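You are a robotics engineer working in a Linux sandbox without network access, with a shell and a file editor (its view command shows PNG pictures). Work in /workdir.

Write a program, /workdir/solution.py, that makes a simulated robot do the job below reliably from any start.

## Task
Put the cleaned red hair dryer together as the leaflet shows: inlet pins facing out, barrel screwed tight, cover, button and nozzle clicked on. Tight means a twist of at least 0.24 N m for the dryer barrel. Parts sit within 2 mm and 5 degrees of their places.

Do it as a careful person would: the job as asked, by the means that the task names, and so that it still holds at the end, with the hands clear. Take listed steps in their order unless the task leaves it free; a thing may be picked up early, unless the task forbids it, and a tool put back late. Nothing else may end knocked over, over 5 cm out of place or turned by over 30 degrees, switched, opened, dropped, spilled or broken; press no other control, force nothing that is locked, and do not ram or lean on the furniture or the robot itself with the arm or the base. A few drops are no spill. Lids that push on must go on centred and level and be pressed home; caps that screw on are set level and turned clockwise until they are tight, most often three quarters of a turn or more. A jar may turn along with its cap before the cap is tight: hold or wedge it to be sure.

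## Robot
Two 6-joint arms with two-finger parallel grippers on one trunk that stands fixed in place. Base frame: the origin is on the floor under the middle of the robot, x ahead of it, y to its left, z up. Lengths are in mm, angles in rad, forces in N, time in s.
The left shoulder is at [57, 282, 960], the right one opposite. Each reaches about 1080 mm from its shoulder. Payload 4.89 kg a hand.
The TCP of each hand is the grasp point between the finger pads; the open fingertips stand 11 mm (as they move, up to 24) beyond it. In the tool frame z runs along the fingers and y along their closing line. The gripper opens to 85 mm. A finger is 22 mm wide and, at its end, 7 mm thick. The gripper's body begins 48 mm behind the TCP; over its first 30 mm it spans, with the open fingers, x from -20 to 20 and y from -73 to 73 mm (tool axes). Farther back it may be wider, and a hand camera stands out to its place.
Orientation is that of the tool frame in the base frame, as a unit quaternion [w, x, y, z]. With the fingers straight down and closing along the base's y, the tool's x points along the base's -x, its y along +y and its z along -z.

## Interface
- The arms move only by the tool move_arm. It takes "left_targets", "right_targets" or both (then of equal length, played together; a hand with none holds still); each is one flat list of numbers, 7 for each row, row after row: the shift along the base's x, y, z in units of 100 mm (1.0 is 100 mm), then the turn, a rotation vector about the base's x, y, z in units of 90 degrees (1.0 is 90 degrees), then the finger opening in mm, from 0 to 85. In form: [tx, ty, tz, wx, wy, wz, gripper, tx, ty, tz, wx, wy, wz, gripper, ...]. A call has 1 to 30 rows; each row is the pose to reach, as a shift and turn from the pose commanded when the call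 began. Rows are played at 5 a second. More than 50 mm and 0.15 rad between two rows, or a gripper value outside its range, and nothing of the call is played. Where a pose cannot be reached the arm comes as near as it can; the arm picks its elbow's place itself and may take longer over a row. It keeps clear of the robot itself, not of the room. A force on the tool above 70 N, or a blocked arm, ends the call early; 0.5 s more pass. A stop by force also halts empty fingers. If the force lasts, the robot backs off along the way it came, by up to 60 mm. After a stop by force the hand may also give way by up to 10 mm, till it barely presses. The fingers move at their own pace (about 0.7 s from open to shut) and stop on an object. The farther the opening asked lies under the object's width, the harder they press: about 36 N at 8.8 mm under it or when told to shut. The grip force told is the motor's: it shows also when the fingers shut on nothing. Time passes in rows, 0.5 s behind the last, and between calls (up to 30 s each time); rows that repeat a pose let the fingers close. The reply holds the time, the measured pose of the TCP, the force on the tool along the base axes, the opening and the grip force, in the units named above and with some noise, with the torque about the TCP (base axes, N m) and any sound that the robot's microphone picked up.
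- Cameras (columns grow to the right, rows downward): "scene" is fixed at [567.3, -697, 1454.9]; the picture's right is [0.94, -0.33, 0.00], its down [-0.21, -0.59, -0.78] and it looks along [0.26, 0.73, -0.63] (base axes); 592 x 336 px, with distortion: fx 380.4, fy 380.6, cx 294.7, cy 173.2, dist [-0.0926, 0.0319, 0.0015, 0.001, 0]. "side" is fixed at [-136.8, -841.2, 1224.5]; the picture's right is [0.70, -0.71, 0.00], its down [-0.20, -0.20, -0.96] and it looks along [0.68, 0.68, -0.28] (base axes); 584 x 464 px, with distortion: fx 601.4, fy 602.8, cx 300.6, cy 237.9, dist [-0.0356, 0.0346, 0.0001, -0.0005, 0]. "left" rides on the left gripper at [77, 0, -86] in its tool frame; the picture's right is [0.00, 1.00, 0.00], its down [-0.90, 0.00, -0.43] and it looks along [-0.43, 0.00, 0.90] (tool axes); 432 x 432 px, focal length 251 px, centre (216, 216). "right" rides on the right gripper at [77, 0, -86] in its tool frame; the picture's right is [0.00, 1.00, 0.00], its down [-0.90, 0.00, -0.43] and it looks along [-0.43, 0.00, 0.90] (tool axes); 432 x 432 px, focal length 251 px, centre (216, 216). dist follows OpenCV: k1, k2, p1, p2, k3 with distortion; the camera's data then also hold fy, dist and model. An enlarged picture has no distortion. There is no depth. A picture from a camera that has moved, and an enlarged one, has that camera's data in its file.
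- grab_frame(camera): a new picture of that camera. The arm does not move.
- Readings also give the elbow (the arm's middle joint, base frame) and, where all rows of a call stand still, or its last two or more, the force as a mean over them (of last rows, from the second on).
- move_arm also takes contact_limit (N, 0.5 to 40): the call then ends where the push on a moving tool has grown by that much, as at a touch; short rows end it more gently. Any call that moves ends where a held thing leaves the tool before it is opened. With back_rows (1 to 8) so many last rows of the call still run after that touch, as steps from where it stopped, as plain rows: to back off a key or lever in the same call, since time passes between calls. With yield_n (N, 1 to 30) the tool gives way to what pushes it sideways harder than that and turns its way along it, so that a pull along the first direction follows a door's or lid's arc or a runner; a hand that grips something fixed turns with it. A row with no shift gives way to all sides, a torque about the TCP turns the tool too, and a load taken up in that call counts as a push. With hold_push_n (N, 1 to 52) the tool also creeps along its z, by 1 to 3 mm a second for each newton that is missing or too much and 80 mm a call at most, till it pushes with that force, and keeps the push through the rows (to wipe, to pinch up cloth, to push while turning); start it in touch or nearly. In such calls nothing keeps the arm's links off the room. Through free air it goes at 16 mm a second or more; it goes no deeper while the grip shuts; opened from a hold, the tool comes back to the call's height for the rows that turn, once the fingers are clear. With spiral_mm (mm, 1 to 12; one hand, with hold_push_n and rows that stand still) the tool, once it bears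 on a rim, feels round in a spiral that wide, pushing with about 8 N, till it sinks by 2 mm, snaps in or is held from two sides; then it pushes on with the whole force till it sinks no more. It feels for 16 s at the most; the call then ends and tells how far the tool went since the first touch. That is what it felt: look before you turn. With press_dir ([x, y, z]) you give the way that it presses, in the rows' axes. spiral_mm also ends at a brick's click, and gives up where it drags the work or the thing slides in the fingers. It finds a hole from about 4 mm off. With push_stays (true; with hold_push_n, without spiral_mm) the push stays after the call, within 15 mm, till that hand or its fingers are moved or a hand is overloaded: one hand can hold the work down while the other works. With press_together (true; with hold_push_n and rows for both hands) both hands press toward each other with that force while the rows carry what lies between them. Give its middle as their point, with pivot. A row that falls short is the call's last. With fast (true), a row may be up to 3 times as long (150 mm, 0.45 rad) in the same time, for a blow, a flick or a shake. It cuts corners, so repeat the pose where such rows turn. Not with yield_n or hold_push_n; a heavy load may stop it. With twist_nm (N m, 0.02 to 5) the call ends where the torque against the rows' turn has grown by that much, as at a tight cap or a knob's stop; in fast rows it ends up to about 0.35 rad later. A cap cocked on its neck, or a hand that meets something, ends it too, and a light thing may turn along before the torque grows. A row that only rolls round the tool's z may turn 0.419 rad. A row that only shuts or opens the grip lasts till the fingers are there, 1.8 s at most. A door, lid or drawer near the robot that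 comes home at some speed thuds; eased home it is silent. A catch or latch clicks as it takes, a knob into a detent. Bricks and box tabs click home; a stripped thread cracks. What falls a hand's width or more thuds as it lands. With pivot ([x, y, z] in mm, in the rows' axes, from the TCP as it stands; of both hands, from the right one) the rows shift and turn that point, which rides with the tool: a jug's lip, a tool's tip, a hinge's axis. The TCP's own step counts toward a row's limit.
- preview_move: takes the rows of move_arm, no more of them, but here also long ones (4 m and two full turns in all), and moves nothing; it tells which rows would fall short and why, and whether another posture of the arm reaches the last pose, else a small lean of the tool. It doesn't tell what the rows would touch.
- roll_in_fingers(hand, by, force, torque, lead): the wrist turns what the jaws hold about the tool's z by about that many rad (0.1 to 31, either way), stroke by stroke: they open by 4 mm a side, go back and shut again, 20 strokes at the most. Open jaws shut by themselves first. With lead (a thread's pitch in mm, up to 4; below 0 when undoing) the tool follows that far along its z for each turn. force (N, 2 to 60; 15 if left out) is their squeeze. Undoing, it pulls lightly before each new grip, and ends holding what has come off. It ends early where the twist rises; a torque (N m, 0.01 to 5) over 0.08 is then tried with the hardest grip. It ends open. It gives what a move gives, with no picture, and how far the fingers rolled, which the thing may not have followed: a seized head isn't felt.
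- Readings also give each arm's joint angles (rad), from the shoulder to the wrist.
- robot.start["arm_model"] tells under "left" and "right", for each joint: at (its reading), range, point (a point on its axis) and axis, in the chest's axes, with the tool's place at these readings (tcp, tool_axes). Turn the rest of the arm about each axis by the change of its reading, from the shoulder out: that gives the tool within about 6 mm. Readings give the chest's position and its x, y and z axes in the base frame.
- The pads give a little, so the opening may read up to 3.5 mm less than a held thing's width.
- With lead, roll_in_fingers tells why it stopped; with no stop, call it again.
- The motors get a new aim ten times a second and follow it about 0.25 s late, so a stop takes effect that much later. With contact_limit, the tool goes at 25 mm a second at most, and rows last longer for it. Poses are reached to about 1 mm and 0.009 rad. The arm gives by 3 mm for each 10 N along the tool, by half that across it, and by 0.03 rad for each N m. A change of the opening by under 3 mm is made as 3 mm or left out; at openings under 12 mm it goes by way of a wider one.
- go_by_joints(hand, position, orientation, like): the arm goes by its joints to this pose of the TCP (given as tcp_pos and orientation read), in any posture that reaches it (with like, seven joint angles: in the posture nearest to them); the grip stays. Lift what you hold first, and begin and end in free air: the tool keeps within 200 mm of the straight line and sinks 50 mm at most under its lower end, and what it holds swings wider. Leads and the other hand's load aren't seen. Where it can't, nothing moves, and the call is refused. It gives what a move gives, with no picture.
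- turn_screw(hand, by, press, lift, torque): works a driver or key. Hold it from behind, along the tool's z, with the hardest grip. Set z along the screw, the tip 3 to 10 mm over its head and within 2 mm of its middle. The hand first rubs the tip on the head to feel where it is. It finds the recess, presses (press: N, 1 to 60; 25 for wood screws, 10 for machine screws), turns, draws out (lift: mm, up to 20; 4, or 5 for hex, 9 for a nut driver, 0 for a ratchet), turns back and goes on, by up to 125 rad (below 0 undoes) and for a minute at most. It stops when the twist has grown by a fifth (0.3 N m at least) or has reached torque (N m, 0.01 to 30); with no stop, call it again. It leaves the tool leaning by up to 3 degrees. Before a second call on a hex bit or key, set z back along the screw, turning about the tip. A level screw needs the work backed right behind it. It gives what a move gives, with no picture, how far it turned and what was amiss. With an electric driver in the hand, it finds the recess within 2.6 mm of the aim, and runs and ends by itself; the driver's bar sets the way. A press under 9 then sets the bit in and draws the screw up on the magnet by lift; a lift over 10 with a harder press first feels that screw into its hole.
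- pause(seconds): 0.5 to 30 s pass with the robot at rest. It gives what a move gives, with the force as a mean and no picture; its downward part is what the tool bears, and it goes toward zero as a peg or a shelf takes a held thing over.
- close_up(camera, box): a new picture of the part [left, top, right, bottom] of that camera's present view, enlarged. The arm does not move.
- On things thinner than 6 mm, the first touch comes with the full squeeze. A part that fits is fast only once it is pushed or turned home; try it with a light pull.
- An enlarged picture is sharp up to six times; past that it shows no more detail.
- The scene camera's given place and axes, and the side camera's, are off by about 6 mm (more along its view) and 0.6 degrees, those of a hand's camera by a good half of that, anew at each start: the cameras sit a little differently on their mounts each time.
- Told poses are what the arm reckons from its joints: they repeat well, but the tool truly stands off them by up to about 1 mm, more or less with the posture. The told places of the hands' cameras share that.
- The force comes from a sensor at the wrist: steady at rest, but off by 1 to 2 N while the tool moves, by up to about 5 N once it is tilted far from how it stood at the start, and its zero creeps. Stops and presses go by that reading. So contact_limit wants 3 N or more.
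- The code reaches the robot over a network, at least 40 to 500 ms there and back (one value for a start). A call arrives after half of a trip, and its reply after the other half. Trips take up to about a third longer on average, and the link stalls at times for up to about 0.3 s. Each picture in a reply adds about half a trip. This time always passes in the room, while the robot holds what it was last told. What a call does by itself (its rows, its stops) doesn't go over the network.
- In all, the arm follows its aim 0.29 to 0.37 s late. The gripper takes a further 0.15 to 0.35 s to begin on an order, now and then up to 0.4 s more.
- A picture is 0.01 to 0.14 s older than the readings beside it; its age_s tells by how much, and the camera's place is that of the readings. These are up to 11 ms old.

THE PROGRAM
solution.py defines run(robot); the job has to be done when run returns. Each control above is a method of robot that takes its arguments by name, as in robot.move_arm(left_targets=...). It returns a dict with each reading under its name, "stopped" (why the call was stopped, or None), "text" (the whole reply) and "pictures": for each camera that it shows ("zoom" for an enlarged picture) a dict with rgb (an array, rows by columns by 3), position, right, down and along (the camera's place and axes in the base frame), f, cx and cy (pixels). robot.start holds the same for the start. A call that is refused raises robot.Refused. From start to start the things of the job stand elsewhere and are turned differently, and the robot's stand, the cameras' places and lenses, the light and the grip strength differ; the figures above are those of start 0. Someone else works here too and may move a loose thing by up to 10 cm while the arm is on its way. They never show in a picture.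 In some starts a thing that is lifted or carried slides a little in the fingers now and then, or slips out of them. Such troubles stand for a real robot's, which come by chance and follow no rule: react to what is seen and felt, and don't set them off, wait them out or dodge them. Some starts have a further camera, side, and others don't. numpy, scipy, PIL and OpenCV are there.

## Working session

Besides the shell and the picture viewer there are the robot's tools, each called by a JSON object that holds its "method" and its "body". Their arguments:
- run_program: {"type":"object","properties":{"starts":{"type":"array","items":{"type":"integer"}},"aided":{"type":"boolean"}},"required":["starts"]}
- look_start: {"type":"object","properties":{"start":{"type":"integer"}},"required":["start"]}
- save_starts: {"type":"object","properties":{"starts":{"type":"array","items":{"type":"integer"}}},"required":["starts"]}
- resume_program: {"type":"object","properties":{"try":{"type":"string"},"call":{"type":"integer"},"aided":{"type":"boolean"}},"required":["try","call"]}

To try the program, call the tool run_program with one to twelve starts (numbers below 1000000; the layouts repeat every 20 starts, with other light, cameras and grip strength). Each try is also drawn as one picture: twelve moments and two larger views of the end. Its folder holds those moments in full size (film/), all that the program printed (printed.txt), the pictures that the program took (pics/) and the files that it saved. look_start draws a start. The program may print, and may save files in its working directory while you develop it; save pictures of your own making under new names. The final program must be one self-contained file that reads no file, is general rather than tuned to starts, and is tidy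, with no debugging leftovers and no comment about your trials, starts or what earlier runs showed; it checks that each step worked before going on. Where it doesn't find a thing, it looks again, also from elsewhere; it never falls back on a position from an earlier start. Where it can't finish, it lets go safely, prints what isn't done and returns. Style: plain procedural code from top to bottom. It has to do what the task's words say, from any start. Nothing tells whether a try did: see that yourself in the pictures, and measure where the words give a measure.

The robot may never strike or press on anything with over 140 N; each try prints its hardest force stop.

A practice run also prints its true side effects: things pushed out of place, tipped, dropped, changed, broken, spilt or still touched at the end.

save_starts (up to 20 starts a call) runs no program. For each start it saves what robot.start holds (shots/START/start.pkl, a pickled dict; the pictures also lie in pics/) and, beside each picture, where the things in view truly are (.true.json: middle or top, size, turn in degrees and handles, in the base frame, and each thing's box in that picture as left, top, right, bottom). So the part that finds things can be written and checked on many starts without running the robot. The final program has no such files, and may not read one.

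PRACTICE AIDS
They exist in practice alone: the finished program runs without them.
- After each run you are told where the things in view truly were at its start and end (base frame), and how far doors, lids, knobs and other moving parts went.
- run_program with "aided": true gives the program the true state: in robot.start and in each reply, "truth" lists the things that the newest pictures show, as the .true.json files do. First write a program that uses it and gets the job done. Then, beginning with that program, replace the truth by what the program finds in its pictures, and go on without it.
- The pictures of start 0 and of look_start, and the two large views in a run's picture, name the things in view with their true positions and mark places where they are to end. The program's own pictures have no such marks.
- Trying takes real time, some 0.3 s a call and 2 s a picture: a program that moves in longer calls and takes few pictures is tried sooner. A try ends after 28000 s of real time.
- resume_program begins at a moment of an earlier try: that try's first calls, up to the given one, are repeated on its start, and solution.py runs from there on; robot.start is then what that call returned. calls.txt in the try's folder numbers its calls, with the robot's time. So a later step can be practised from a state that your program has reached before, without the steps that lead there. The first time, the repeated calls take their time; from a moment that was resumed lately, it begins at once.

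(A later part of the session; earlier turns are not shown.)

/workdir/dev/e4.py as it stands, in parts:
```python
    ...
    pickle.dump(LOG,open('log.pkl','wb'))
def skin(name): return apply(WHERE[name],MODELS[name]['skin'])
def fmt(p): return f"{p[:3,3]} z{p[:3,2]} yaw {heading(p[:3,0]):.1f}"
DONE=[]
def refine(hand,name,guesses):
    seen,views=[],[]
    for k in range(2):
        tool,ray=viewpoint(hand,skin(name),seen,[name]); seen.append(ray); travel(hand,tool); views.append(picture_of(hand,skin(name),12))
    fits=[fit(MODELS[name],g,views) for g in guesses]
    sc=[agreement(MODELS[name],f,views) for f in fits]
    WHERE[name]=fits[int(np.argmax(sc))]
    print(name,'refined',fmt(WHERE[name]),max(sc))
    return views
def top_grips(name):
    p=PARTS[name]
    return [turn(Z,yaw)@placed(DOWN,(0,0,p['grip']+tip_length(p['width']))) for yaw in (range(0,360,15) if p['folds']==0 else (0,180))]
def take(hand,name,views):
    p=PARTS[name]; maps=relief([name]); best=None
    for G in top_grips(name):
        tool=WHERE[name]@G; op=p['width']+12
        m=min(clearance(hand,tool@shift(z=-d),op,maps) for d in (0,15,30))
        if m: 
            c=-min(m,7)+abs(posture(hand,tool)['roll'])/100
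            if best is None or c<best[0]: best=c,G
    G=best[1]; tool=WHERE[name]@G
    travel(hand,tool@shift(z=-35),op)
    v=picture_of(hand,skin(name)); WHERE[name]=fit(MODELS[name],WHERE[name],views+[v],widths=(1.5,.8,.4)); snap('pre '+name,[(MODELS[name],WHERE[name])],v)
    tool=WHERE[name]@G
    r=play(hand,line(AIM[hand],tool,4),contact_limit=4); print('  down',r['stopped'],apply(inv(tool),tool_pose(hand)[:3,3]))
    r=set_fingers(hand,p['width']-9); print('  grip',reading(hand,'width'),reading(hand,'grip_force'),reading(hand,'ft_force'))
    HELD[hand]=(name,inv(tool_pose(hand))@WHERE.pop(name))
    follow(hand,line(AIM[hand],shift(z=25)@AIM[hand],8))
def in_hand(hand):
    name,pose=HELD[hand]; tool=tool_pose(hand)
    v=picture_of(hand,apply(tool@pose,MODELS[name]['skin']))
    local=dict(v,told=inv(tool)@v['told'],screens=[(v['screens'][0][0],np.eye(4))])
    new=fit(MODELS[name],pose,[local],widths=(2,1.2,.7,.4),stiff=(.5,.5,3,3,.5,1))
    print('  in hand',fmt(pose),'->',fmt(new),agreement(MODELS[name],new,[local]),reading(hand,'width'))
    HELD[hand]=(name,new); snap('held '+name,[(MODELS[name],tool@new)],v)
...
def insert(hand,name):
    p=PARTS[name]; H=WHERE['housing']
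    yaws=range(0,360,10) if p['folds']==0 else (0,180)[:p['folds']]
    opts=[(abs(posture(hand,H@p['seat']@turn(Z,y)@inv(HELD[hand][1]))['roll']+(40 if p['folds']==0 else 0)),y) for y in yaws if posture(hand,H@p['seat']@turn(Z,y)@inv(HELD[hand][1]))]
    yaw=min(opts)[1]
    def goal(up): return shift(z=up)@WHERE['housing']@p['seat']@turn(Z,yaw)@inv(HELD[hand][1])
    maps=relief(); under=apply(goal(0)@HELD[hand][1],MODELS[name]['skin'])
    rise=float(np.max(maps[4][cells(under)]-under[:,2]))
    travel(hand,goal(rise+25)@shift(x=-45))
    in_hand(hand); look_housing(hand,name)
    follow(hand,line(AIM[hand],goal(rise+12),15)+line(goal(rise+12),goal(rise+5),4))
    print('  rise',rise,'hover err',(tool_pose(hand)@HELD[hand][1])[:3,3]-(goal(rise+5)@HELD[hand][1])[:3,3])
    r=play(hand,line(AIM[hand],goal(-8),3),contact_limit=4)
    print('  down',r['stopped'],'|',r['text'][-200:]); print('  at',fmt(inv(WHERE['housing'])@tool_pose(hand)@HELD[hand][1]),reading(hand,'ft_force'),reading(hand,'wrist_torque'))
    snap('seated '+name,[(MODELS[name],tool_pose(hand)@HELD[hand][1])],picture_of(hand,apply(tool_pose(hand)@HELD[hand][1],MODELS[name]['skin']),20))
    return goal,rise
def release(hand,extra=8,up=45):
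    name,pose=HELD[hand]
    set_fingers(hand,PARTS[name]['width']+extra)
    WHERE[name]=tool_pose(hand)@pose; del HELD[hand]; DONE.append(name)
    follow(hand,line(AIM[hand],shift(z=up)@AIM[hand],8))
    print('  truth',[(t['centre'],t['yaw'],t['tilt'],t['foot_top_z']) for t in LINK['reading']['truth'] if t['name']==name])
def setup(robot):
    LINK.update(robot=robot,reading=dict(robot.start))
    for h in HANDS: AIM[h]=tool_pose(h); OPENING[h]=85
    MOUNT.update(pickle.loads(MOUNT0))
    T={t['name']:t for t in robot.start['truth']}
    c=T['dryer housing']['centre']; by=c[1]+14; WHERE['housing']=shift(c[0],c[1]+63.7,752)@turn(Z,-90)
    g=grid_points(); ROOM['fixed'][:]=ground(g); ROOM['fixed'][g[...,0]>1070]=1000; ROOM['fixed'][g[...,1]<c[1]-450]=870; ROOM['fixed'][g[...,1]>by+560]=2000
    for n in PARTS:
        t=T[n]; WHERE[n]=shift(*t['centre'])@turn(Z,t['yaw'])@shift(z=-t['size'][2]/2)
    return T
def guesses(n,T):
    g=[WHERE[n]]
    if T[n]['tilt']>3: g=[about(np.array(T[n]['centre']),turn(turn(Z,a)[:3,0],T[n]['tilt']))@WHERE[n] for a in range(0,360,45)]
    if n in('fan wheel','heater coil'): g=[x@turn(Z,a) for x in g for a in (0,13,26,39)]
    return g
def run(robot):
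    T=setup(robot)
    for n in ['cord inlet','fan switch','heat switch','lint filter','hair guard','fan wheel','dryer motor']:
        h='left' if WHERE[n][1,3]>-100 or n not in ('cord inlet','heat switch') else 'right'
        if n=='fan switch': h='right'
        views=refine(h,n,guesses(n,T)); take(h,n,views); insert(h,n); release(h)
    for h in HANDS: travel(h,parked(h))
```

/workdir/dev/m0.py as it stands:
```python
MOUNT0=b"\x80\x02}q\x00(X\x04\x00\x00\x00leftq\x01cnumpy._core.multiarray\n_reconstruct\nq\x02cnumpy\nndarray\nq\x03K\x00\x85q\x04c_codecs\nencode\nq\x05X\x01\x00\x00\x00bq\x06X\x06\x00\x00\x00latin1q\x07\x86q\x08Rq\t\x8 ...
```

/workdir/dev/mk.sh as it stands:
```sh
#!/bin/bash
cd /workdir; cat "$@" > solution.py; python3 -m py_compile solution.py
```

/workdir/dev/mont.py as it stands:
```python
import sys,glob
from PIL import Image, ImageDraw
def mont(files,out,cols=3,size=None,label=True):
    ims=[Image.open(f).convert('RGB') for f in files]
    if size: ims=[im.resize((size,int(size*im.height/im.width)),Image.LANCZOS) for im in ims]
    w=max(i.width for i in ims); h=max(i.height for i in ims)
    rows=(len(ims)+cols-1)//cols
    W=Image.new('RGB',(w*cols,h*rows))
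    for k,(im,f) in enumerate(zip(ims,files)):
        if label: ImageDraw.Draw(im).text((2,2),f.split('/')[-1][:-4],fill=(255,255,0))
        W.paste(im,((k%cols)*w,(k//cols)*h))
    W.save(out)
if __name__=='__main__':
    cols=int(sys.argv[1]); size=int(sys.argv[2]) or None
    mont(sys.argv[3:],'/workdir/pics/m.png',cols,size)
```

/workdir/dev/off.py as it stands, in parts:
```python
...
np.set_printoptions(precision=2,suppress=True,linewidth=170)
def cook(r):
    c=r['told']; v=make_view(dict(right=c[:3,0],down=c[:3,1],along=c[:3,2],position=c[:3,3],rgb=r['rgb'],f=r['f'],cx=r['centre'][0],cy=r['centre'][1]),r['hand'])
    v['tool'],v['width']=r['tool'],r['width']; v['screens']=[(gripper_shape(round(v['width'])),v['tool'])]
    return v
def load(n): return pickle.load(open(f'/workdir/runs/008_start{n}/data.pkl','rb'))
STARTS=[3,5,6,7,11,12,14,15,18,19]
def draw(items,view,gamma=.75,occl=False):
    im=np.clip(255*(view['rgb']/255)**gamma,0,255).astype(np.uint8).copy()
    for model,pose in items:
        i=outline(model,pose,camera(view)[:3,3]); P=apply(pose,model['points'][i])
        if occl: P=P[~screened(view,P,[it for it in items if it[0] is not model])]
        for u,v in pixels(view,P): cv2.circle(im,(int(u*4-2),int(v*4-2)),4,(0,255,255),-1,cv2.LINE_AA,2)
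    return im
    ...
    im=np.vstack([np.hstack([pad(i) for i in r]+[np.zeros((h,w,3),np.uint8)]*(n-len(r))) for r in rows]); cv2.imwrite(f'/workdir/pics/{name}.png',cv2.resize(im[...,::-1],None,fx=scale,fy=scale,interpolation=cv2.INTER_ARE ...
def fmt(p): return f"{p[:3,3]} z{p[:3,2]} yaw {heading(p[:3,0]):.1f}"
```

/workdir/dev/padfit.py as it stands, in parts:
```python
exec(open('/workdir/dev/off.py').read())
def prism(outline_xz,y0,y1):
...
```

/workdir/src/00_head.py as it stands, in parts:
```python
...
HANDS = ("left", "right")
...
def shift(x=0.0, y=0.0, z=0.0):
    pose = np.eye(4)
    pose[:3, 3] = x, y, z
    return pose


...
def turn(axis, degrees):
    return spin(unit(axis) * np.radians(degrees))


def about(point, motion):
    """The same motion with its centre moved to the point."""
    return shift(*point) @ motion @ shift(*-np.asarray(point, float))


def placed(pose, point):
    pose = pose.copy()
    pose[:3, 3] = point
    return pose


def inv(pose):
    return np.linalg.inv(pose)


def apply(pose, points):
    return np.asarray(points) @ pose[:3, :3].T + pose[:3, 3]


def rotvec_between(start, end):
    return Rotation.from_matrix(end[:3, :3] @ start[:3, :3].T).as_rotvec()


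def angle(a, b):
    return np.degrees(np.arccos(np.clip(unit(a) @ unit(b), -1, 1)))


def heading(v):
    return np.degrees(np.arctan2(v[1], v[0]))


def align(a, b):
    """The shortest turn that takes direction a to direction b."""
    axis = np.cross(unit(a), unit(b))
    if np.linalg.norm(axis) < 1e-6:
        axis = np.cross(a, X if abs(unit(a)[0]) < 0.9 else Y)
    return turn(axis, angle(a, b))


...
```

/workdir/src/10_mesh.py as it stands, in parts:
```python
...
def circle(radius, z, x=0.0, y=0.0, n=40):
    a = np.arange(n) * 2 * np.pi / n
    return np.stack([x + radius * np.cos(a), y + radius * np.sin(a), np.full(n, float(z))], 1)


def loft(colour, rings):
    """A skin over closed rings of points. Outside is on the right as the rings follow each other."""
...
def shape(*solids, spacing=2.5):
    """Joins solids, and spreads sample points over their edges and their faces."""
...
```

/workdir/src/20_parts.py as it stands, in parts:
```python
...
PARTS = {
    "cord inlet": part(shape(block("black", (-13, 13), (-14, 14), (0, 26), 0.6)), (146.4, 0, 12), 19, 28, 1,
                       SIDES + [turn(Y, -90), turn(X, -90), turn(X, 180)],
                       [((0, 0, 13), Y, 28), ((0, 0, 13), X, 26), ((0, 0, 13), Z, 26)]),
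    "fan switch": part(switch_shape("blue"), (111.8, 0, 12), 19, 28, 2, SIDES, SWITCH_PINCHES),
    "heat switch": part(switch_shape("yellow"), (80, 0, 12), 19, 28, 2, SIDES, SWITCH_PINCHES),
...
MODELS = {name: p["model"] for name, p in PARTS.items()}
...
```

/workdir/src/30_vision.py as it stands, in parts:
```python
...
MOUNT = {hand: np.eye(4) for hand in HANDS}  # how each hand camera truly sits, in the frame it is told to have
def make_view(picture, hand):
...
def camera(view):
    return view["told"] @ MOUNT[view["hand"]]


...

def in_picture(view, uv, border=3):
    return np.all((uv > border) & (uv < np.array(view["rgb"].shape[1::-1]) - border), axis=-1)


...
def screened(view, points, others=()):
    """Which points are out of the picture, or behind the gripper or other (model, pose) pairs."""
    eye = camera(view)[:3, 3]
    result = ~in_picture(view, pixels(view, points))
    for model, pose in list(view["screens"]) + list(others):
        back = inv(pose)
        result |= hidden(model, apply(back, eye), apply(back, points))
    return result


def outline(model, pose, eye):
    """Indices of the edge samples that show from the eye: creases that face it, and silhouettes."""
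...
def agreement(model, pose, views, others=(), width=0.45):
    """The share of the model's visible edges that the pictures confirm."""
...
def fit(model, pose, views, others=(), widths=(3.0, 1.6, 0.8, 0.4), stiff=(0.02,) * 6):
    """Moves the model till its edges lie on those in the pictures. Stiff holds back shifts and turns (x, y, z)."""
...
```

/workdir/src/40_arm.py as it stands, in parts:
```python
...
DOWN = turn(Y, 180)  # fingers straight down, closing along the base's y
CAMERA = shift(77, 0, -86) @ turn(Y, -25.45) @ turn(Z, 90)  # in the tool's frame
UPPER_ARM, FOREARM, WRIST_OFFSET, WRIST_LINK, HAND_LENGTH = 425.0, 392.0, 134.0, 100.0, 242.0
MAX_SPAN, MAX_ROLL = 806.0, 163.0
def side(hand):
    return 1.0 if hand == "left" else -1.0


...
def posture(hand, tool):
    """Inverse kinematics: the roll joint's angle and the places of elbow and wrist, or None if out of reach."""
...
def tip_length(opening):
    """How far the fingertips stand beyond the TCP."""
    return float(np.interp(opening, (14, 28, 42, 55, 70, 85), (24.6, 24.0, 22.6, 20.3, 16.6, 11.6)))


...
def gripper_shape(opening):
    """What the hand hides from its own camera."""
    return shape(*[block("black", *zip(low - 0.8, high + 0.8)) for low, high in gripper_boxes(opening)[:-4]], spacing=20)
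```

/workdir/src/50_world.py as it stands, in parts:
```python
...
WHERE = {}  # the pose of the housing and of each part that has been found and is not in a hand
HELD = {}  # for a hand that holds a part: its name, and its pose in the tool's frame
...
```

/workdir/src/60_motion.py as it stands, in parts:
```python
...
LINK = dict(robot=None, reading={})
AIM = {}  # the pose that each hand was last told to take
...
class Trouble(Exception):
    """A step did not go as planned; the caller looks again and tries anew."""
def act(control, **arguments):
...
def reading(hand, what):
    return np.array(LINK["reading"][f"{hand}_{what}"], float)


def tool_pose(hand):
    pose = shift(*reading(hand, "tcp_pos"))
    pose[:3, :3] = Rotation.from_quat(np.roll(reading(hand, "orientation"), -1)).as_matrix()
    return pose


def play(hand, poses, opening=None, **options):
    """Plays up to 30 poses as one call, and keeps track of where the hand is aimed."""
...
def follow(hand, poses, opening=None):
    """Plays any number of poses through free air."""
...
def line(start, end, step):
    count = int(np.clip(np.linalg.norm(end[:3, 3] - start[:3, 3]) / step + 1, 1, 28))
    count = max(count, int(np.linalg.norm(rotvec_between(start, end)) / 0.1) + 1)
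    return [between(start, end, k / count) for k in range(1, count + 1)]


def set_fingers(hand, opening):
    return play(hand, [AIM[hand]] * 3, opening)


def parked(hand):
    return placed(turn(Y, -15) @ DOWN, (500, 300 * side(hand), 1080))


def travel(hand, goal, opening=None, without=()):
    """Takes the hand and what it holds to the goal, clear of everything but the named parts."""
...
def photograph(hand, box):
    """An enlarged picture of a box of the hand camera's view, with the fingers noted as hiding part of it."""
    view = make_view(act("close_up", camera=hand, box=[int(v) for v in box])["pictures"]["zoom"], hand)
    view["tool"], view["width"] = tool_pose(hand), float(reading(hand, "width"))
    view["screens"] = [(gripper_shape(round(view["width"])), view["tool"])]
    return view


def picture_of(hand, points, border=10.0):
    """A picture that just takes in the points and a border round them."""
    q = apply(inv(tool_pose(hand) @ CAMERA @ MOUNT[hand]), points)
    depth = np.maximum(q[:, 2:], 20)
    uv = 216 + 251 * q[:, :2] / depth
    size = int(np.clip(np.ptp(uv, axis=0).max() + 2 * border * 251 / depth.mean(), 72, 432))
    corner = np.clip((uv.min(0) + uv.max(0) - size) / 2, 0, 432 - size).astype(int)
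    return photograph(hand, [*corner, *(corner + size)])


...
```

```bash
cd /workdir && python3 - <<'EOF'
import re
p='src/30_vision.py'; s=open(p).read()
a=s.index('MOUNT = '); b=s.index('def in_picture')
s=s[:a]+'''def make_view(picture, eye):
    """A picture with its edge strengths, and the pose of the camera that took it (x right, y down, z ahead)."""
    rgb = np.asarray(picture["rgb"], np.float32)
    smooth = cv2.GaussianBlur(np.log(rgb + 12), (0, 0), 1.0)
    gx, gy = (cv2.Sobel(smooth, cv2.CV_32F, dx, 1 - dx, scale=1 / 8) for dx in (1, 0))
    return dict(eye=eye, f=picture["f"], centre=np.array([picture["cx"], picture["cy"]]), rgb=rgb, gx=gx, gy=gy,
                grain=max(0.004, float(np.median(np.linalg.norm(gx, axis=2)))), screens=[])


def seen_in(frame, view):
    """The same view, with its poses given in another frame."""
    back = inv(frame)
    return dict(view, eye=back @ view["eye"], screens=[(model, back @ pose) for model, pose in view["screens"]])


def pixels(view, points):
    q = apply(inv(view["eye"]), points)
    return view["centre"] + view["f"] * q[..., :2] / np.maximum(q[..., 2:], 1.0)


'''+s[b:]
s=s.replace('camera(view)[:3, 3]','view["eye"][:3, 3]')
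open(p,'w').write(s)

p='src/40_arm.py'; s=open(p).read()
s=s.replace('''CAMERA = shift(77, 0, -86) @ turn(Y, -25.45) @ turn(Z, 90)  # in the tool's frame
''','''CAMERA = shift(77, 0, -86) @ turn(Y, -25.45) @ turn(Z, 90)  # in the tool's frame, as built
EYE = {hand: CAMERA for hand in HANDS}  # the same, as measured
''')
s+='''

def open_pads_shape():
    """The two finger pads at the widest opening, each a rubber face on a backing."""
    face = np.array([(10.93, -25.93), (-10.93, -25.93), (-10.93, 8.31), (-8.02, 11.5), (8.02, 11.5), (10.93, 8.31)])

    def slab(y0, y1):
        return loft("black", [[(k * x, y, k * z) for x, z in face] for y, k in ((y0, 0), (y0, 1), (y1, 1), (y1, 0))])

    return shape(slab(42.78, 44.31), slab(44.31, 49.44), slab(-44.31, -42.78), slab(-49.44, -44.31), spacing=1.5)
'''
open(p,'w').write(s)

p='src/60_motion.py'; s=open(p).read()
s=s.replace('''    view = make_view(act("close_up", camera=hand, box=[int(v) for v in box])["pictures"]["zoom"], hand)
    view["tool"], view["width"] = tool_pose(hand), float(reading(hand, "width"))
    view["screens"] = [(gripper_shape(round(view["width"])), view["tool"])]
    return view
''','''    picture = act("close_up", camera=hand, box=[int(v) for v in box])["pictures"]["zoom"]
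    view = make_view(picture, tool_pose(hand) @ EYE[hand])
    view["screens"] = [(gripper_shape(round(float(reading(hand, "width")))), tool_pose(hand))]
    return view


def calibrate(hand):
    """Measures how the hand's camera sits, from how it sees the open fingers."""
    pads, EYE[hand] = open_pads_shape(), CAMERA
    boxes = ((80, 170, 352, 432), (60, 245, 195, 380), (237, 245, 372, 380))
    views = [dict(photograph(hand, box), eye=CAMERA, screens=[]) for box in boxes]
    rough = [fit(pads, shift(*offset), views[:1], widths=(4, 3, 2, 1.2, 0.6), stiff=(0.02,) * 3 + (30,) * 3)
             for offset in ((0, 0, 0), (4, 0, 0), (-4, 0, 0), (0, 4, 0), (0, -4, 0))]
    pose = max(rough, key=lambda p: agreement(pads, p, views[:1]))
    pose = fit(pads, pose, views, widths=(0.8, 0.5, 0.3, 0.25, 0.2))
    if agreement(pads, pose, views, width=0.25) < 0.45:
        raise Trouble(f"the {hand} camera does not make out the fingers")
    EYE[hand] = inv(pose) @ CAMERA
''')
s=s.replace('tool_pose(hand) @ CAMERA @ MOUNT[hand]','tool_pose(hand) @ EYE[hand]')
open(p,'w').write(s)

p='dev/off.py'; s=open(p).read()
a=s.index('def cook'); b=s.index('def load')
s=s[:a]+'''EYES=pickle.load(open('/workdir/dev/eyes.pkl','rb'))
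def cook(r,n=None):
    if 'eye' in r:
        v=make_view(dict(rgb=r['rgb'],f=r['f'],cx=r['centre'][0],cy=r['centre'][1]),r['eye']); v['screens']=[(gripper_shape(round(r['width'])),r['tool'])]
    else:
        v=make_view(dict(rgb=r['rgb'],f=r['f'],cx=r['centre'][0],cy=r['centre'][1]),r['tool']@EYES[n,r['hand']][0]); v['screens']=[(gripper_shape(round(r['width'])),r['tool'])]
    v['tool'],v['width']=r['tool'],r['width']
    return v
'''+s[b:]
s=s.replace("camera(view)[:3,3]","view['eye'][:3,3]")
open(p,'w').write(s)
EOF
cat > dev/log.py <<'EOF'

# ---- dev logging
import pickle
np.set_printoptions(precision=2,suppress=True,linewidth=150)
LOG=[]
_photograph=photograph
def photograph(hand,box):
    v=_photograph(hand,box); v['tool'],v['width'],v['hand']=tool_pose(hand),float(reading(hand,'width')),hand
    return v
def raw(v): return {k:(x.astype(np.uint8) if k=='rgb' else x) for k,x in v.items() if k not in ('gx','gy','screens')}
def draw(items,view):
    im=np.clip(255*(view['rgb']/255)**0.75,0,255).astype(np.uint8).copy()
    for model,pose in items:
        i=outline(model,pose,view['eye'][:3,3]); P=apply(pose,model['points'][i]); P=P[~screened(view,P,[it for it in items if it[0] is not model])]
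        for u,v in pixels(view,P): cv2.circle(im,(int(u*4-2),int(v*4-2)),4,(0,255,255),-1,cv2.LINE_AA,2)
    return im
def snap(tag,items,view):
    cv2.imwrite(f'o{len(LOG):03d}_{tag.replace(" ","_")}.png',draw(items,view)[...,::-1]); LOG.append((tag,raw(view),dict(WHERE),dict(HELD)))
def dump(): pickle.dump(LOG,open('log.pkl','wb'))
def fmt(p): return f"{p[:3,3]} z{p[:3,2]} yaw {heading(p[:3,0]):.1f}"
EOF
python3 - <<'EOF'
p='/workdir/dev/e4.py'; s=open(p).read()
s=s[s.index('def skin'):]
s=s.replace('''def fmt(p): return f"{p[:3,3]} z{p[:3,2]} yaw {heading(p[:3,0]):.1f}"\n''','')
s=s.replace("local=dict(v,told=inv(tool)@v['told'],screens=[(v['screens'][0][0],np.eye(4))])","local=seen_in(tool,v)")
s=s.replace("    MOUNT.update(pickle.loads(MOUNT0))\n","")
s=s.replace("    return T\n","""    for h in HANDS:
        travel(h,placed(DOWN,(650,150*side(h)+75,950)),85); calibrate(h); print(h,EYE[h][:3,3],np.degrees(rotvec_between(CAMERA,EYE[h])))
    return T
""")
s=s.replace("'|',r['text'][-200:])","[l for l in r['text'].split('\\n') if 'sound' in l or 'click' in l])")
s=s[:s.index('def run(')]
s+='''def press(hand,name,at,force=40):
    top=apply(WHERE[name],at); tool=placed(AIM[hand],top+(tip_length(0)+8)*Z)
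    follow(hand,line(AIM[hand],shift(z=25)@tool,20),0); set_fingers(hand,0); follow(hand,line(AIM[hand],tool,8))
    r=play(hand,line(AIM[hand],shift(z=-20)@tool,2),contact_limit=4); z0=tool_pose(hand)[2,3]-tip_length(0)-752
    r=play(hand,[AIM[hand]]*12,hold_push_n=force)
    print('  press',name,'touch',z0,'pushed',tool_pose(hand)[2,3]-tip_length(0)-752,reading(hand,'ft_force'),r['text'].split('chest axes')[1][50:],{k:v for k,v in r.items() if 'left' not in k and 'right' not in k and k not in('text','truth','pictures')})
    follow(hand,line(AIM[hand],tool,4)); r=play(hand,line(AIM[hand],shift(z=-20)@tool,2),contact_limit=4); print('  after',tool_pose(hand)[2,3]-tip_length(0)-752)
    follow(hand,line(AIM[hand],shift(z=25)@tool,8))
    print('  truth',[(t['centre'],t['yaw'],t['tilt'],t['foot_top_z']) for t in LINK['reading']['truth'] if t['name']==name])
def run(robot):
  try:
    T=setup(robot)
    for n in PARTS:
        h='right' if n in ('cord inlet','heat switch','fan switch','handle cover','cool button') else 'left'
        if n=='dryer nozzle': break
        views=refine(h,n,guesses(n,T)); take(h,n,views); insert(h,n)
        if n=='dryer barrel':
            r=act('roll_in_fingers',hand=h,by=8,force=30,torque=.35,lead=3); print(r['text']); AIM[h]=tool_pose(h)
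            print('  barrel',fmt(inv(WHERE['housing'])@tool_pose(h)@HELD[h][1]))
        release(h,up=60)
        if n=='handle cover': press(h,n,(-6,0,11))
        if n=='cool button': press(h,n,(0,0,12))
        snap('done '+n,[(MODELS[n],WHERE[n])],picture_of(h,skin(n),20))
    for h in HANDS: travel(h,parked(h))
  finally: dump()
'''
s=s.replace("travel(hand,goal(rise+25)@shift(x=-45))","""g=goal(rise+25)
    travel(hand,next(g@shift(x=-d) for d in (45,30,15,0) if posture(hand,g@shift(x=-d))))""")
open(p,'w').write(s)
EOF
dev/mk.sh src/*.py dev/log.py dev/e4.py
```

```text
(no output)
```

{"method": "run_program", "body": {"starts": [0], "aided": true}}

```text
start 0: the program crashed; ended at 24 s after 14 calls; force stops 0; side effects: none; picture: runs/010_start0/film.png
truly, at the start (base frame, mm): lint filter middle [691.0, 144.0, 747.0], turned 92.0 degrees; hair guard middle [809.0, 409.0, 757.0], turned 178.0 degrees; fan wheel middle [981.0, 462.0, 757.0], turned -42.0 degrees; dryer motor middle [905.0, 330.0, 770.0], turned -90.0 degrees; heater coil middle [883.0, 234.0, 785.0], turned -38.0 degrees; heat sleeve middle [918.0, 162.0, 787.0], turned -173.0 degrees; front grille middle [905.0, -12.0, 762.0], turned -90.0 degrees; heat switch middle [709.0, -111.0, 758.0], turned 39.0 degrees; fan switch middle [854.0, -57.0, 770.0], turned 0.0 degrees; cord inlet middle [850.0, -152.0, 765.0], turned 100.0 degrees; dryer barrel middle [913.0, 80.0, 803.0], turned -90.0 degrees; dryer nozzle middle [913.0, -103.0, 785.0], turned -90.0 degrees; handle cover middle [862.0, -263.0, 755.0], turned 26.0 degrees; cool button middle [697.0, -253.0, 746.0], turned 98.0 degrees; dryer housing middle [790.0, 111.0, 781.0], turned -90.0 degrees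; dryer board middle [845.0, 125.0, 759.0], turned -90.0 degrees
truly, at the end (base frame, mm): lint filter middle [691.0, 144.0, 747.0], turned 92.0 degrees; hair guard middle [809.0, 409.0, 757.0], turned 178.0 degrees; fan wheel middle [981.0, 462.0, 757.0], turned -42.0 degrees; dryer motor middle [905.0, 330.0, 770.0], turned -90.0 degrees; heater coil middle [883.0, 234.0, 785.0], turned -38.0 degrees; heat sleeve middle [918.0, 162.0, 787.0], turned -173.0 degrees; front grille middle [905.0, -12.0, 762.0], turned -90.0 degrees; heat switch middle [709.0, -111.0, 758.0], turned 39.0 degrees; fan switch middle [854.0, -57.0, 770.0], turned 0.0 degrees; cord inlet middle [850.0, -152.0, 765.0], turned 100.0 degrees; dryer barrel middle [913.0, 80.0, 803.0], turned -90.0 degrees; dryer nozzle middle [913.0, -103.0, 785.0], turned -90.0 degrees; handle cover middle [862.0, -263.0, 755.0], turned 26.0 degrees; cool button middle [697.0, -253.0, 746.0], turned 98.0 degrees; yellow t-shirt middle [853.0, -435.0, 775.0], its own corners (two of the hem, then the upper outer ends) [[773.0, -429.0, 742.0], [852.0, -410.0, 741.0], [870.0, -534.0, 741.0], [793.0, -362.0, 743.0]], the middle of its top edge [946.0, -487.0, 742.0], 18% lying open; dryer board middle [845.0, 125.0, 759.0], turned -90.0 degrees
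left [ 77.89  -1.39 -89.71] [ 0.01 -0.46  0.03]
right [ 73.97   0.02 -84.75] [-0.14  0.01 -0.21]
cord inlet refined [ 850.91 -152.51  751.48] z[-0.03  0.02  1.  ] yaw 99.2 0.67245371448151
Traceback (most recent call last):
  File "solution.py", line 896, in run
    views=refine(h,n,guesses(n,T)); take(h,n,views); insert(h,n)
                                    ~~~~^^^^^^^^^^^
  File "solution.py", line 820, in take
    G=best[1]; tool=WHERE[name]@G
      ~~~~^^^
TypeError: 'NoneType' object is not subscriptable
```

```bash
cd /workdir && python3 - <<'EOF'
p='/workdir/dev/e4.py'; s=open(p).read()
s=s.replace("else (0,180))]\ndef take","else (0,180,90,270) if name=='cord inlet' else (0,180))]\ndef take")
s=s.replace("    print(name,'refined'","""    if angle(WHERE[name][:3,2],Z)<4: WHERE[name]=fit(MODELS[name],about(apply(WHERE[name],[0,0,10]),align(WHERE[name][:3,2],Z))@WHERE[name],views,widths=(.8,.4),stiff=(.02,.02,.02,1e5,1e5,.02))
    print(name,'refined'""")
s=s.replace("views+[v],widths=(1.5,.8,.4))","views+[v],widths=(1.5,.8,.4),stiff=(.02,.02,.02,300,300,.02))")
s=s.replace("""        if m: 
""","""        if m:
""")
open(p,'w').write(s)
EOF
dev/mk.sh src/*.py dev/log.py dev/e4.py
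```

```text
(no output)
```

{"method": "run_program", "body": {"starts": [0], "aided": true}}

```text
start 0: the program crashed; ended at 43 s after 21 calls; force stops 0; side effects: none; picture: runs/011_start0/film.png
truly, at the start (base frame, mm): lint filter middle [691.0, 144.0, 747.0], turned 92.0 degrees; hair guard middle [809.0, 409.0, 757.0], turned 178.0 degrees; fan wheel middle [981.0, 462.0, 757.0], turned -42.0 degrees; dryer motor middle [905.0, 330.0, 770.0], turned -90.0 degrees; heater coil middle [883.0, 234.0, 785.0], turned -38.0 degrees; heat sleeve middle [918.0, 162.0, 787.0], turned -173.0 degrees; front grille middle [905.0, -12.0, 762.0], turned -90.0 degrees; heat switch middle [709.0, -111.0, 758.0], turned 39.0 degrees; fan switch middle [854.0, -57.0, 770.0], turned 0.0 degrees; cord inlet middle [850.0, -152.0, 765.0], turned 100.0 degrees; dryer barrel middle [913.0, 80.0, 803.0], turned -90.0 degrees; dryer nozzle middle [913.0, -103.0, 785.0], turned -90.0 degrees; handle cover middle [862.0, -263.0, 755.0], turned 26.0 degrees; cool button middle [697.0, -253.0, 746.0], turned 98.0 degrees; dryer housing middle [790.0, 111.0, 781.0], turned -90.0 degrees; dryer board middle [845.0, 125.0, 759.0], turned -90.0 degrees
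truly, at the end (base frame, mm): lint filter middle [691.0, 144.0, 747.0], turned 92.0 degrees; hair guard middle [809.0, 409.0, 757.0], turned 178.0 degrees; fan wheel middle [981.0, 462.0, 757.0], turned -42.0 degrees; dryer motor middle [905.0, 330.0, 770.0], turned -90.0 degrees; heater coil middle [883.0, 234.0, 785.0], turned -38.0 degrees; heat sleeve middle [918.0, 162.0, 787.0], turned -173.0 degrees; front grille middle [905.0, -12.0, 762.0], turned -90.0 degrees; heat switch middle [709.0, -111.0, 758.0], turned 39.0 degrees; fan switch middle [854.0, -57.0, 770.0], turned 0.0 degrees; cord inlet middle [772.0, -33.0, 766.0], turned 94.0 degrees; dryer barrel middle [913.0, 80.0, 803.0], turned -90.0 degrees; dryer nozzle middle [914.0, -163.0, 785.0], turned -90.0 degrees; handle cover middle [862.0, -263.0, 755.0], turned 26.0 degrees; cool button middle [697.0, -253.0, 746.0], turned 98.0 degrees; dryer housing middle [790.0, 111.0, 781.0], turned -90.0 degrees; dryer board middle [845.0, 125.0, 759.0], turned -90.0 degrees
left [ 77.89  -1.38 -89.71] [ 0.01 -0.46  0.03]
right [ 73.98   0.01 -84.75] [-0.15  0.01 -0.22]
cord inlet refined [ 850.67 -152.32  750.9 ] z[-0.  0.  1.] yaw 99.5 0.6740772935999809
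  down None [ 0.06 -0.35  0.01]
  grip 26.0 21.6 [-0.7 -0.4  0.1]
Traceback (most recent call last):
  File "solution.py", line 897, in run
    views=refine(h,n,guesses(n,T)); take(h,n,views); insert(h,n)
                                                     ~~~~~~^^^^^
  File "solution.py", line 852, in insert
    travel(hand,next(g@shift(x=-d) for d in (45,30,15,0) if posture(hand,g@shift(x=-d))))
    ~~~~~~^^^^^^^^^^^^^^^^^^^^^^^^^^^^^^^^^^^^^^^^^^^^^^^^^^^^^^^^^^^^^^^^^^^^^^^^^^^^^^^
  File "solution.py", line 698, in travel
    follow(hand, way, opening)
    ~~~~~~^^^^^^^^^^^^^^^^^^^^
  File "solution.py", line 670, in follow
    raise Trouble(f"the {hand} arm was stopped: {reply['stopped']}")
<run_path>.Trouble: the right arm was stopped: stopped in row 7 (right hand): the held thing left the tool; the commanded pose is now the measured one
```

View /workdir/runs/011_start0/film.png

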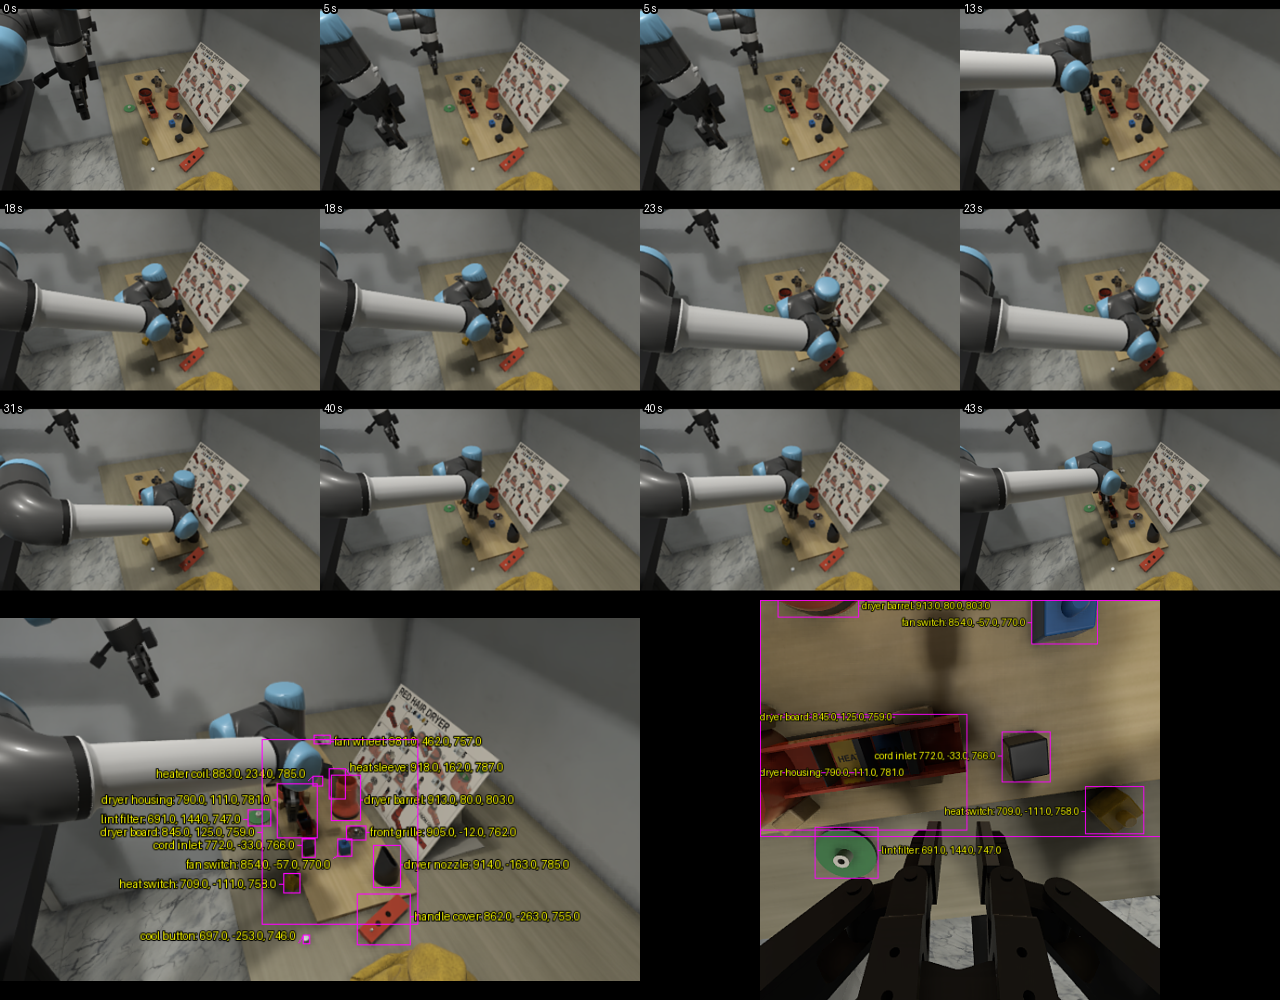

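```bash
cd /workdir && cut -c1-220 runs/011_start0/calls.txt | tail -12; ls runs/011_start0/film
```

```text
10 14.3 s close_up
11 18.1 s move_arm
12 18.5 s close_up
13 22.9 s move_arm
14 23.4 s close_up
15 27.0 s move_arm
16 27.5 s close_up
17 30.6 s move_arm
18 33.2 s move_arm
19 35.1 s move_arm
20 40.3 s move_arm
21 42.5 s move_arm
00_0s.png
01_5s.png
02_5s.png
03_13s.png
04_18s.png
05_18s.png
06_23s.png
07_23s.png
08_31s.png
09_40s.png
10_40s.png
11_43s.png
```

```bash
cd /workdir
python3 - <<'EOF'
p='/workdir/dev/e4.py'; s=open(p).read()
s=s.replace("        if n=='dryer nozzle': break\n","""        if n=='dryer nozzle': break
        for t in LINK['reading']['truth']:
            m=t['name']
            if m in PARTS and m not in DONE and np.linalg.norm(np.subtract(t['centre'],T[m]['centre']))>8:
                print('MOVED',m,T[m]['centre'],t['centre']); T[m]=t; WHERE[m]=shift(*t['centre'])@turn(Z,t['yaw'])@shift(z=-t['size'][2]/2)
""")
open(p,'w').write(s)
EOF
dev/mk.sh src/*.py dev/log.py dev/e4.py
```

```text
(no output)
```

{"method": "run_program", "body": {"starts": [20,40], "aided": true}}

```text
start 20: the program crashed; ended at 151 s after 71 calls; force stops 0; side effects: none; picture: runs/012_start20/film.png
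truly, at the start (base frame, mm): lint filter middle [691.0, 144.0, 747.0], turned 92.0 degrees; hair guard middle [809.0, 409.0, 757.0], turned 178.0 degrees; fan wheel middle [981.0, 462.0, 757.0], turned -42.0 degrees; dryer motor middle [905.0, 330.0, 770.0], turned -90.0 degrees; heater coil middle [883.0, 234.0, 785.0], turned -38.0 degrees; heat sleeve middle [918.0, 162.0, 787.0], turned -173.0 degrees; front grille middle [905.0, -12.0, 762.0], turned -90.0 degrees; heat switch middle [709.0, -111.0, 758.0], turned 39.0 degrees; fan switch middle [854.0, -57.0, 770.0], turned 0.0 degrees; cord inlet middle [850.0, -152.0, 765.0], turned 100.0 degrees; dryer barrel middle [913.0, 80.0, 803.0], turned -90.0 degrees; dryer nozzle middle [913.0, -103.0, 785.0], turned -90.0 degrees; handle cover middle [862.0, -263.0, 755.0], turned 26.0 degrees; cool button middle [697.0, -253.0, 746.0], turned 98.0 degrees; dryer housing middle [790.0, 111.0, 781.0], turned -90.0 degrees; dryer board middle [845.0, 125.0, 759.0], turned -90.0 degrees
truly, at the end (base frame, mm): lint filter middle [691.0, 144.0, 747.0], turned 92.0 degrees; hair guard middle [809.0, 409.0, 757.0], turned 178.0 degrees; fan wheel middle [981.0, 462.0, 757.0], turned -42.0 degrees; dryer motor middle [905.0, 330.0, 770.0], turned -90.0 degrees; heater coil middle [883.0, 234.0, 785.0], turned -38.0 degrees; heat sleeve middle [918.0, 162.0, 787.0], turned -173.0 degrees; front grille middle [905.0, -12.0, 762.0], turned -90.0 degrees; heat switch middle [790.0, 93.0, 782.0], turned 90.0 degrees; fan switch middle [791.0, 61.0, 782.0], turned 90.0 degrees; cord inlet middle [791.0, 27.0, 777.0], turned -90.0 degrees; dryer barrel middle [913.0, 80.0, 803.0], turned -90.0 degrees; dryer nozzle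 middle [913.0, -103.0, 785.0], turned -90.0 degrees; handle cover middle [862.0, -263.0, 755.0], turned 26.0 degrees; cool button middle [697.0, -253.0, 746.0], turned 98.0 degrees; yellow t-shirt middle [853.0, -435.0, 775.0], its own corners (two of the hem, then the upper outer ends) [[773.0, -429.0, 742.0], [852.0, -410.0, 741.0], [870.0, -534.0, 741.0], [793.0, -362.0, 743.0]], the middle of its top edge [946.0, -487.0, 742.0], 18% lying open
89.9 0.44683838849612795
  rise 18.0 hover err [-0.48 -0.54  0.08]
  down stopped in row 11 (right hand): the force on the tool changed by as much as was asked; the commanded pose now lies on the row's line, as far along as the tool got []
  at [146.44  -0.58  10.38] z[-0. -0.  1.] yaw -0.1 [-1.2  0.6  0.2] [-0.05 -0.18  0.01]
  truth [([791.0, 28.0, 777.0], -90.0, 0, [764.0, 790.0])]
fan switch refined [854.25 -57.71 751.36] z[0. 0. 1.] yaw 1.8 0.607186491251571
  down None [-0.1  -0.4  -0.05]
  grip 28.1 38.7 [-0.1  0.4  0. ]
  in hand [ 0.01  0.44 43.25] z[ 0. -0. -1.] yaw -180.0 -> [ 0.05 -0.05 43.21] z[-0.01  0.   -1.  ] yaw -179.7 0.6381821098833355 28.1
  housing [790.36 173.73 752.  ] z[ 0. -0.  1.] yaw -89.9 0.5508324890283136
  rise 18.000131905340822 hover err [ 0.54 -0.12 -0.01]
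  down stopped in row 11 (right hand): the force on the tool changed by as much as was asked; the commanded pose now lies on the row's line, as far along as the tool got []
  at [111.82   0.34  11.19] z[-0. -0.  1.] yaw 180.0 [-1.4  0.5  1.2] [-0.06 -0.16  0.  ]
  truth [([791.0, 62.0, 782.0], 90.0, 0, [764.0, 801.0])]
heat switch refined [ 709.27 -111.75  739.38] z[-0.  0.  1.] yaw 37.9 0.6642216629327287
  down None [-0.11 -0.13  0.05]
  grip 28.1 31.7 [-0.6  0.4  0.3]
  in hand [ 0.12  0.12 43.15] z[ 0.  0. -1.] yaw -179.8 -> [-0.37 -0.07 43.3 ] z[-0.  0. -1.] yaw -180.0 0.5963372689139611 28.1
  housing [790.39 173.33 751.99] z[ 0. -0.  1.] yaw -89.9 0.5326422781208032
  rise 18.00016823103101 hover err [ 0.63 -0.14  0.1 ]
  down stopped in row 11 (right hand): the force on the tool changed by as much as was asked; the commanded pose now lies on the row's line, as far along as the tool got []
  at [80.24 -0.07 11.1 ] z[-0. -0.  1.] yaw -179.8 [-0.6  0.2  0.3] [ 0.02 -0.09  0.02]
  truth [([790.0, 93.0, 782.0], 90.0, 0, [764.0, 801.0])]
handle cover refined [ 861.01 -260.93  746.86] z[ 0.15 -0.32  0.93] yaw 25.9 0.6976109616710746
Traceback (most recent call last):
  File "solution.py", line 901, in run
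    views=refine(h,n,guesses(n,T)); take(h,n,views); insert(h,n)
                                    ~~~~^^^^^^^^^^^
  File "solution.py", line 821, in take
    G=best[1]; tool=WHERE[name]@G
      ~~~~^^^
TypeError: 'NoneType' object is not subscriptable

start 40: the program crashed; ended at 117 s after 70 calls; force stops 0; side effects: none; picture: runs/012_start40/film.png
truly, at the start (base frame, mm): lint filter middle [691.0, 144.0, 747.0], turned 92.0 degrees; hair guard middle [809.0, 409.0, 757.0], turned 178.0 degrees; fan wheel middle [981.0, 462.0, 757.0], turned -42.0 degrees; dryer motor middle [905.0, 330.0, 770.0], turned -90.0 degrees; heater coil middle [883.0, 234.0, 785.0], turned -38.0 degrees; heat sleeve middle [918.0, 162.0, 787.0], turned -173.0 degrees; front grille middle [905.0, -12.0, 762.0], turned -90.0 degrees; heat switch middle [709.0, -111.0, 758.0], turned 39.0 degrees; fan switch middle [854.0, -57.0, 770.0], turned 0.0 degrees; cord inlet middle [850.0, -152.0, 765.0], turned 100.0 degrees; dryer barrel middle [913.0, 80.0, 803.0], turned -90.0 degrees; dryer nozzle middle [913.0, -103.0, 785.0], turned -90.0 degrees; handle cover middle [862.0, -263.0, 755.0], turned 26.0 degrees; cool button middle [697.0, -253.0, 746.0], turned 98.0 degrees; dryer housing middle [790.0, 111.0, 781.0], turned -90.0 degrees; yellow t-shirt middle [853.0, -435.0, 775.0], its own corners (two of the hem, then the upper outer ends) [[773.0, -429.0, 742.0], [852.0, -410.0, 741.0], [870.0, -534.0, 741.0], [793.0, -362.0, 743.0]], the middle of its top edge [946.0, -487.0, 742.0], 18% lying open
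truly, at the end (base frame, mm): lint filter middle [691.0, 144.0, 747.0], turned 92.0 degrees; hair guard middle [809.0, 409.0, 757.0], turned 178.0 degrees; fan wheel middle [981.0, 462.0, 757.0], turned -42.0 degrees; dryer motor middle [905.0, 330.0, 770.0], turned -90.0 degrees; heater coil middle [883.0, 234.0, 785.0], turned -38.0 degrees; heat sleeve middle [918.0, 162.0, 787.0], turned -173.0 degrees; front grille middle [905.0, -12.0, 762.0], turned -90.0 degrees; heat switch middle [790.0, 93.0, 782.0], turned 90.0 degrees; fan switch middle [791.0, 61.0, 782.0], turned 90.0 degrees; cord inlet middle [766.0, -135.0, 765.0], turned 102.0 degrees; dryer barrel middle [913.0, 80.0, 803.0], turned -90.0 degrees; dryer nozzle middle [913.0, -103.0, 785.0], turned -90.0 degrees; handle cover middle [862.0, -263.0, 755.0], turned 26.0 degrees; cool button middle [697.0, -253.0, 746.0], turned 98.0 degrees; yellow t-shirt middle [853.0, -435.0, 775.0], its own corners (two of the hem, then the upper outer ends) [[773.0, -429.0, 742.0], [852.0, -410.0, 741.0], [870.0, -534.0, 741.0], [793.0, -362.0, 743.0]], the middle of its top edge [946.0, -487.0, 742.0], 18% lying open
 yaw -89.7 0.41813862544099634
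  rise 18.0 hover err [-0.07  0.28  0.52]
  down stopped in row 11 (right hand): the force on the tool changed by as much as was asked; the commanded pose now lies on the row's line, as far along as the tool got []
  at [146.12   0.03  11.12] z[0. 0. 1.] yaw -0.1 [-0.1  0.5  1.4] [-0.09 -0.05  0.02]
  truth [([766.0, -135.0, 765.0], 102.0, 0, [752.0, 778.0])]
fan switch refined [853.57 -57.01 750.62] z[-0.  0.  1.] yaw 0.6 0.6541097907091837
  down None [ 0.41  0.08 -0.15]
  grip 28.0 37.2 [0.  0.2 0.6]
  in hand [-0.34 -0.16 43.35] z[-0.  0. -1.] yaw -179.7 -> [-0.37 -0.1  43.27] z[-0.01  0.   -1.  ] yaw -179.9 0.6136749700788601 28.0
  housing [789.57 173.42 751.99] z[0. 0. 1.] yaw -89.9 0.4741893042650878
  rise 18.00017014250568 hover err [-0.16 -1.03  0.14]
  down stopped in row 11 (right hand): the force on the tool changed by as much as was asked; the commanded pose now lies on the row's line, as far along as the tool got []
  at [112.1    0.48  10.65] z[0. 0. 1.] yaw -179.9 [-0.4  0.1  1.9] [-0.06 -0.02 -0.02]
  truth [([791.0, 61.0, 782.0], 90.0, 0, [764.0, 801.0])]
heat switch refined [ 708.55 -111.32  738.88] z[-0. -0.  1.] yaw 38.1 0.649252374853974
  down None [-0.08  0.21  0.08]
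  grip 28.0 30.1 [-0.4  0.   0.7]
  in hand [-0.13 -0.19 43.02] z[ 0. -0. -1.] yaw 180.0 -> [-0.2   0.02 43.05] z[-0.01 -0.   -1.  ] yaw 179.9 0.6200535583462243 28.0
  housing [789.47 172.45 751.98] z[0. 0. 1.] yaw -89.9 0.4893328817468143
  rise 18.000123667399293 hover err [ 0.33 -0.37 -0.03]
  down stopped in row 11 (right hand): the force on the tool changed by as much as was asked; the commanded pose now lies on the row's line, as far along as the tool got []
  at [79.37  0.11 10.67] z[-0. -0.  1.] yaw 179.9 [-0.2  1.2  1.8] [ 0.   -0.09  0.02]
  truth [([790.0, 93.0, 782.0], 90.0, 0, [764.0, 801.0])]
handle cover refined [ 859.9  -260.08  746.47] z[ 0.15 -0.32  0.93] yaw 26.0 0.6277955053412768
Traceback (most recent call last):
  File "solution.py", line 901, in run
    views=refine(h,n,guesses(n,T)); take(h,n,views); insert(h,n)
                                    ~~~~^^^^^^^^^^^
  File "solution.py", line 821, in take
    G=best[1]; tool=WHERE[name]@G
      ~~~~^^^
TypeError: 'NoneType' object is not subscriptable
```

```bash
cd /workdir && head -8 runs/012_start40/printed.txt | cut -c1-200; ls runs/012_start40/pics | head -20; python3 dev/mont.py 6 280 $(ls runs/012_start40/pics/*.png | sed -n 7,12p) $(ls runs/011_start0/pics/*.png | sed -n 7,12p)
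```

```text
left [ 74.95   1.23 -89.89] [ 0.1  -0.15  0.17]
right [ 75.33   1.39 -83.88] [-0.24 -0.05 -0.31]
cord inlet refined [ 846.05 -152.51  754.96] z[-0.04 -0.17  0.98] yaw 88.1 0.1291086919672599
  down None [0.16 0.01 0.02]
  grip 19.5 0.0 [0.3 0.2 1.4]
  in hand [-0.23  0.1  43.08] z[ 0. -0. -1.] yaw 90.0 -> [-0.86 -2.97 42.95] z[-0.02 -0.01 -1.  ] yaw 89.7 0.23812328473435854 19.5
  housing [789.57 174.1  752.  ] z[ 0. -0.  1.] yaw -89.7 0.41813862544099634
  rise 18.0 hover err [-0.07  0.28  0.52]
000_left.json
000_left.png
000_right.json
000_right.png
000_scene.json
000_scene.png
000_side.json
000_side.png
003_zoom.json
003_zoom.png
004_zoom.json
004_zoom.png
005_zoom.json
005_zoom.png
009_zoom.json
009_zoom.png
010_zoom.json
010_zoom.png
011_zoom.json
011_zoom.png
```

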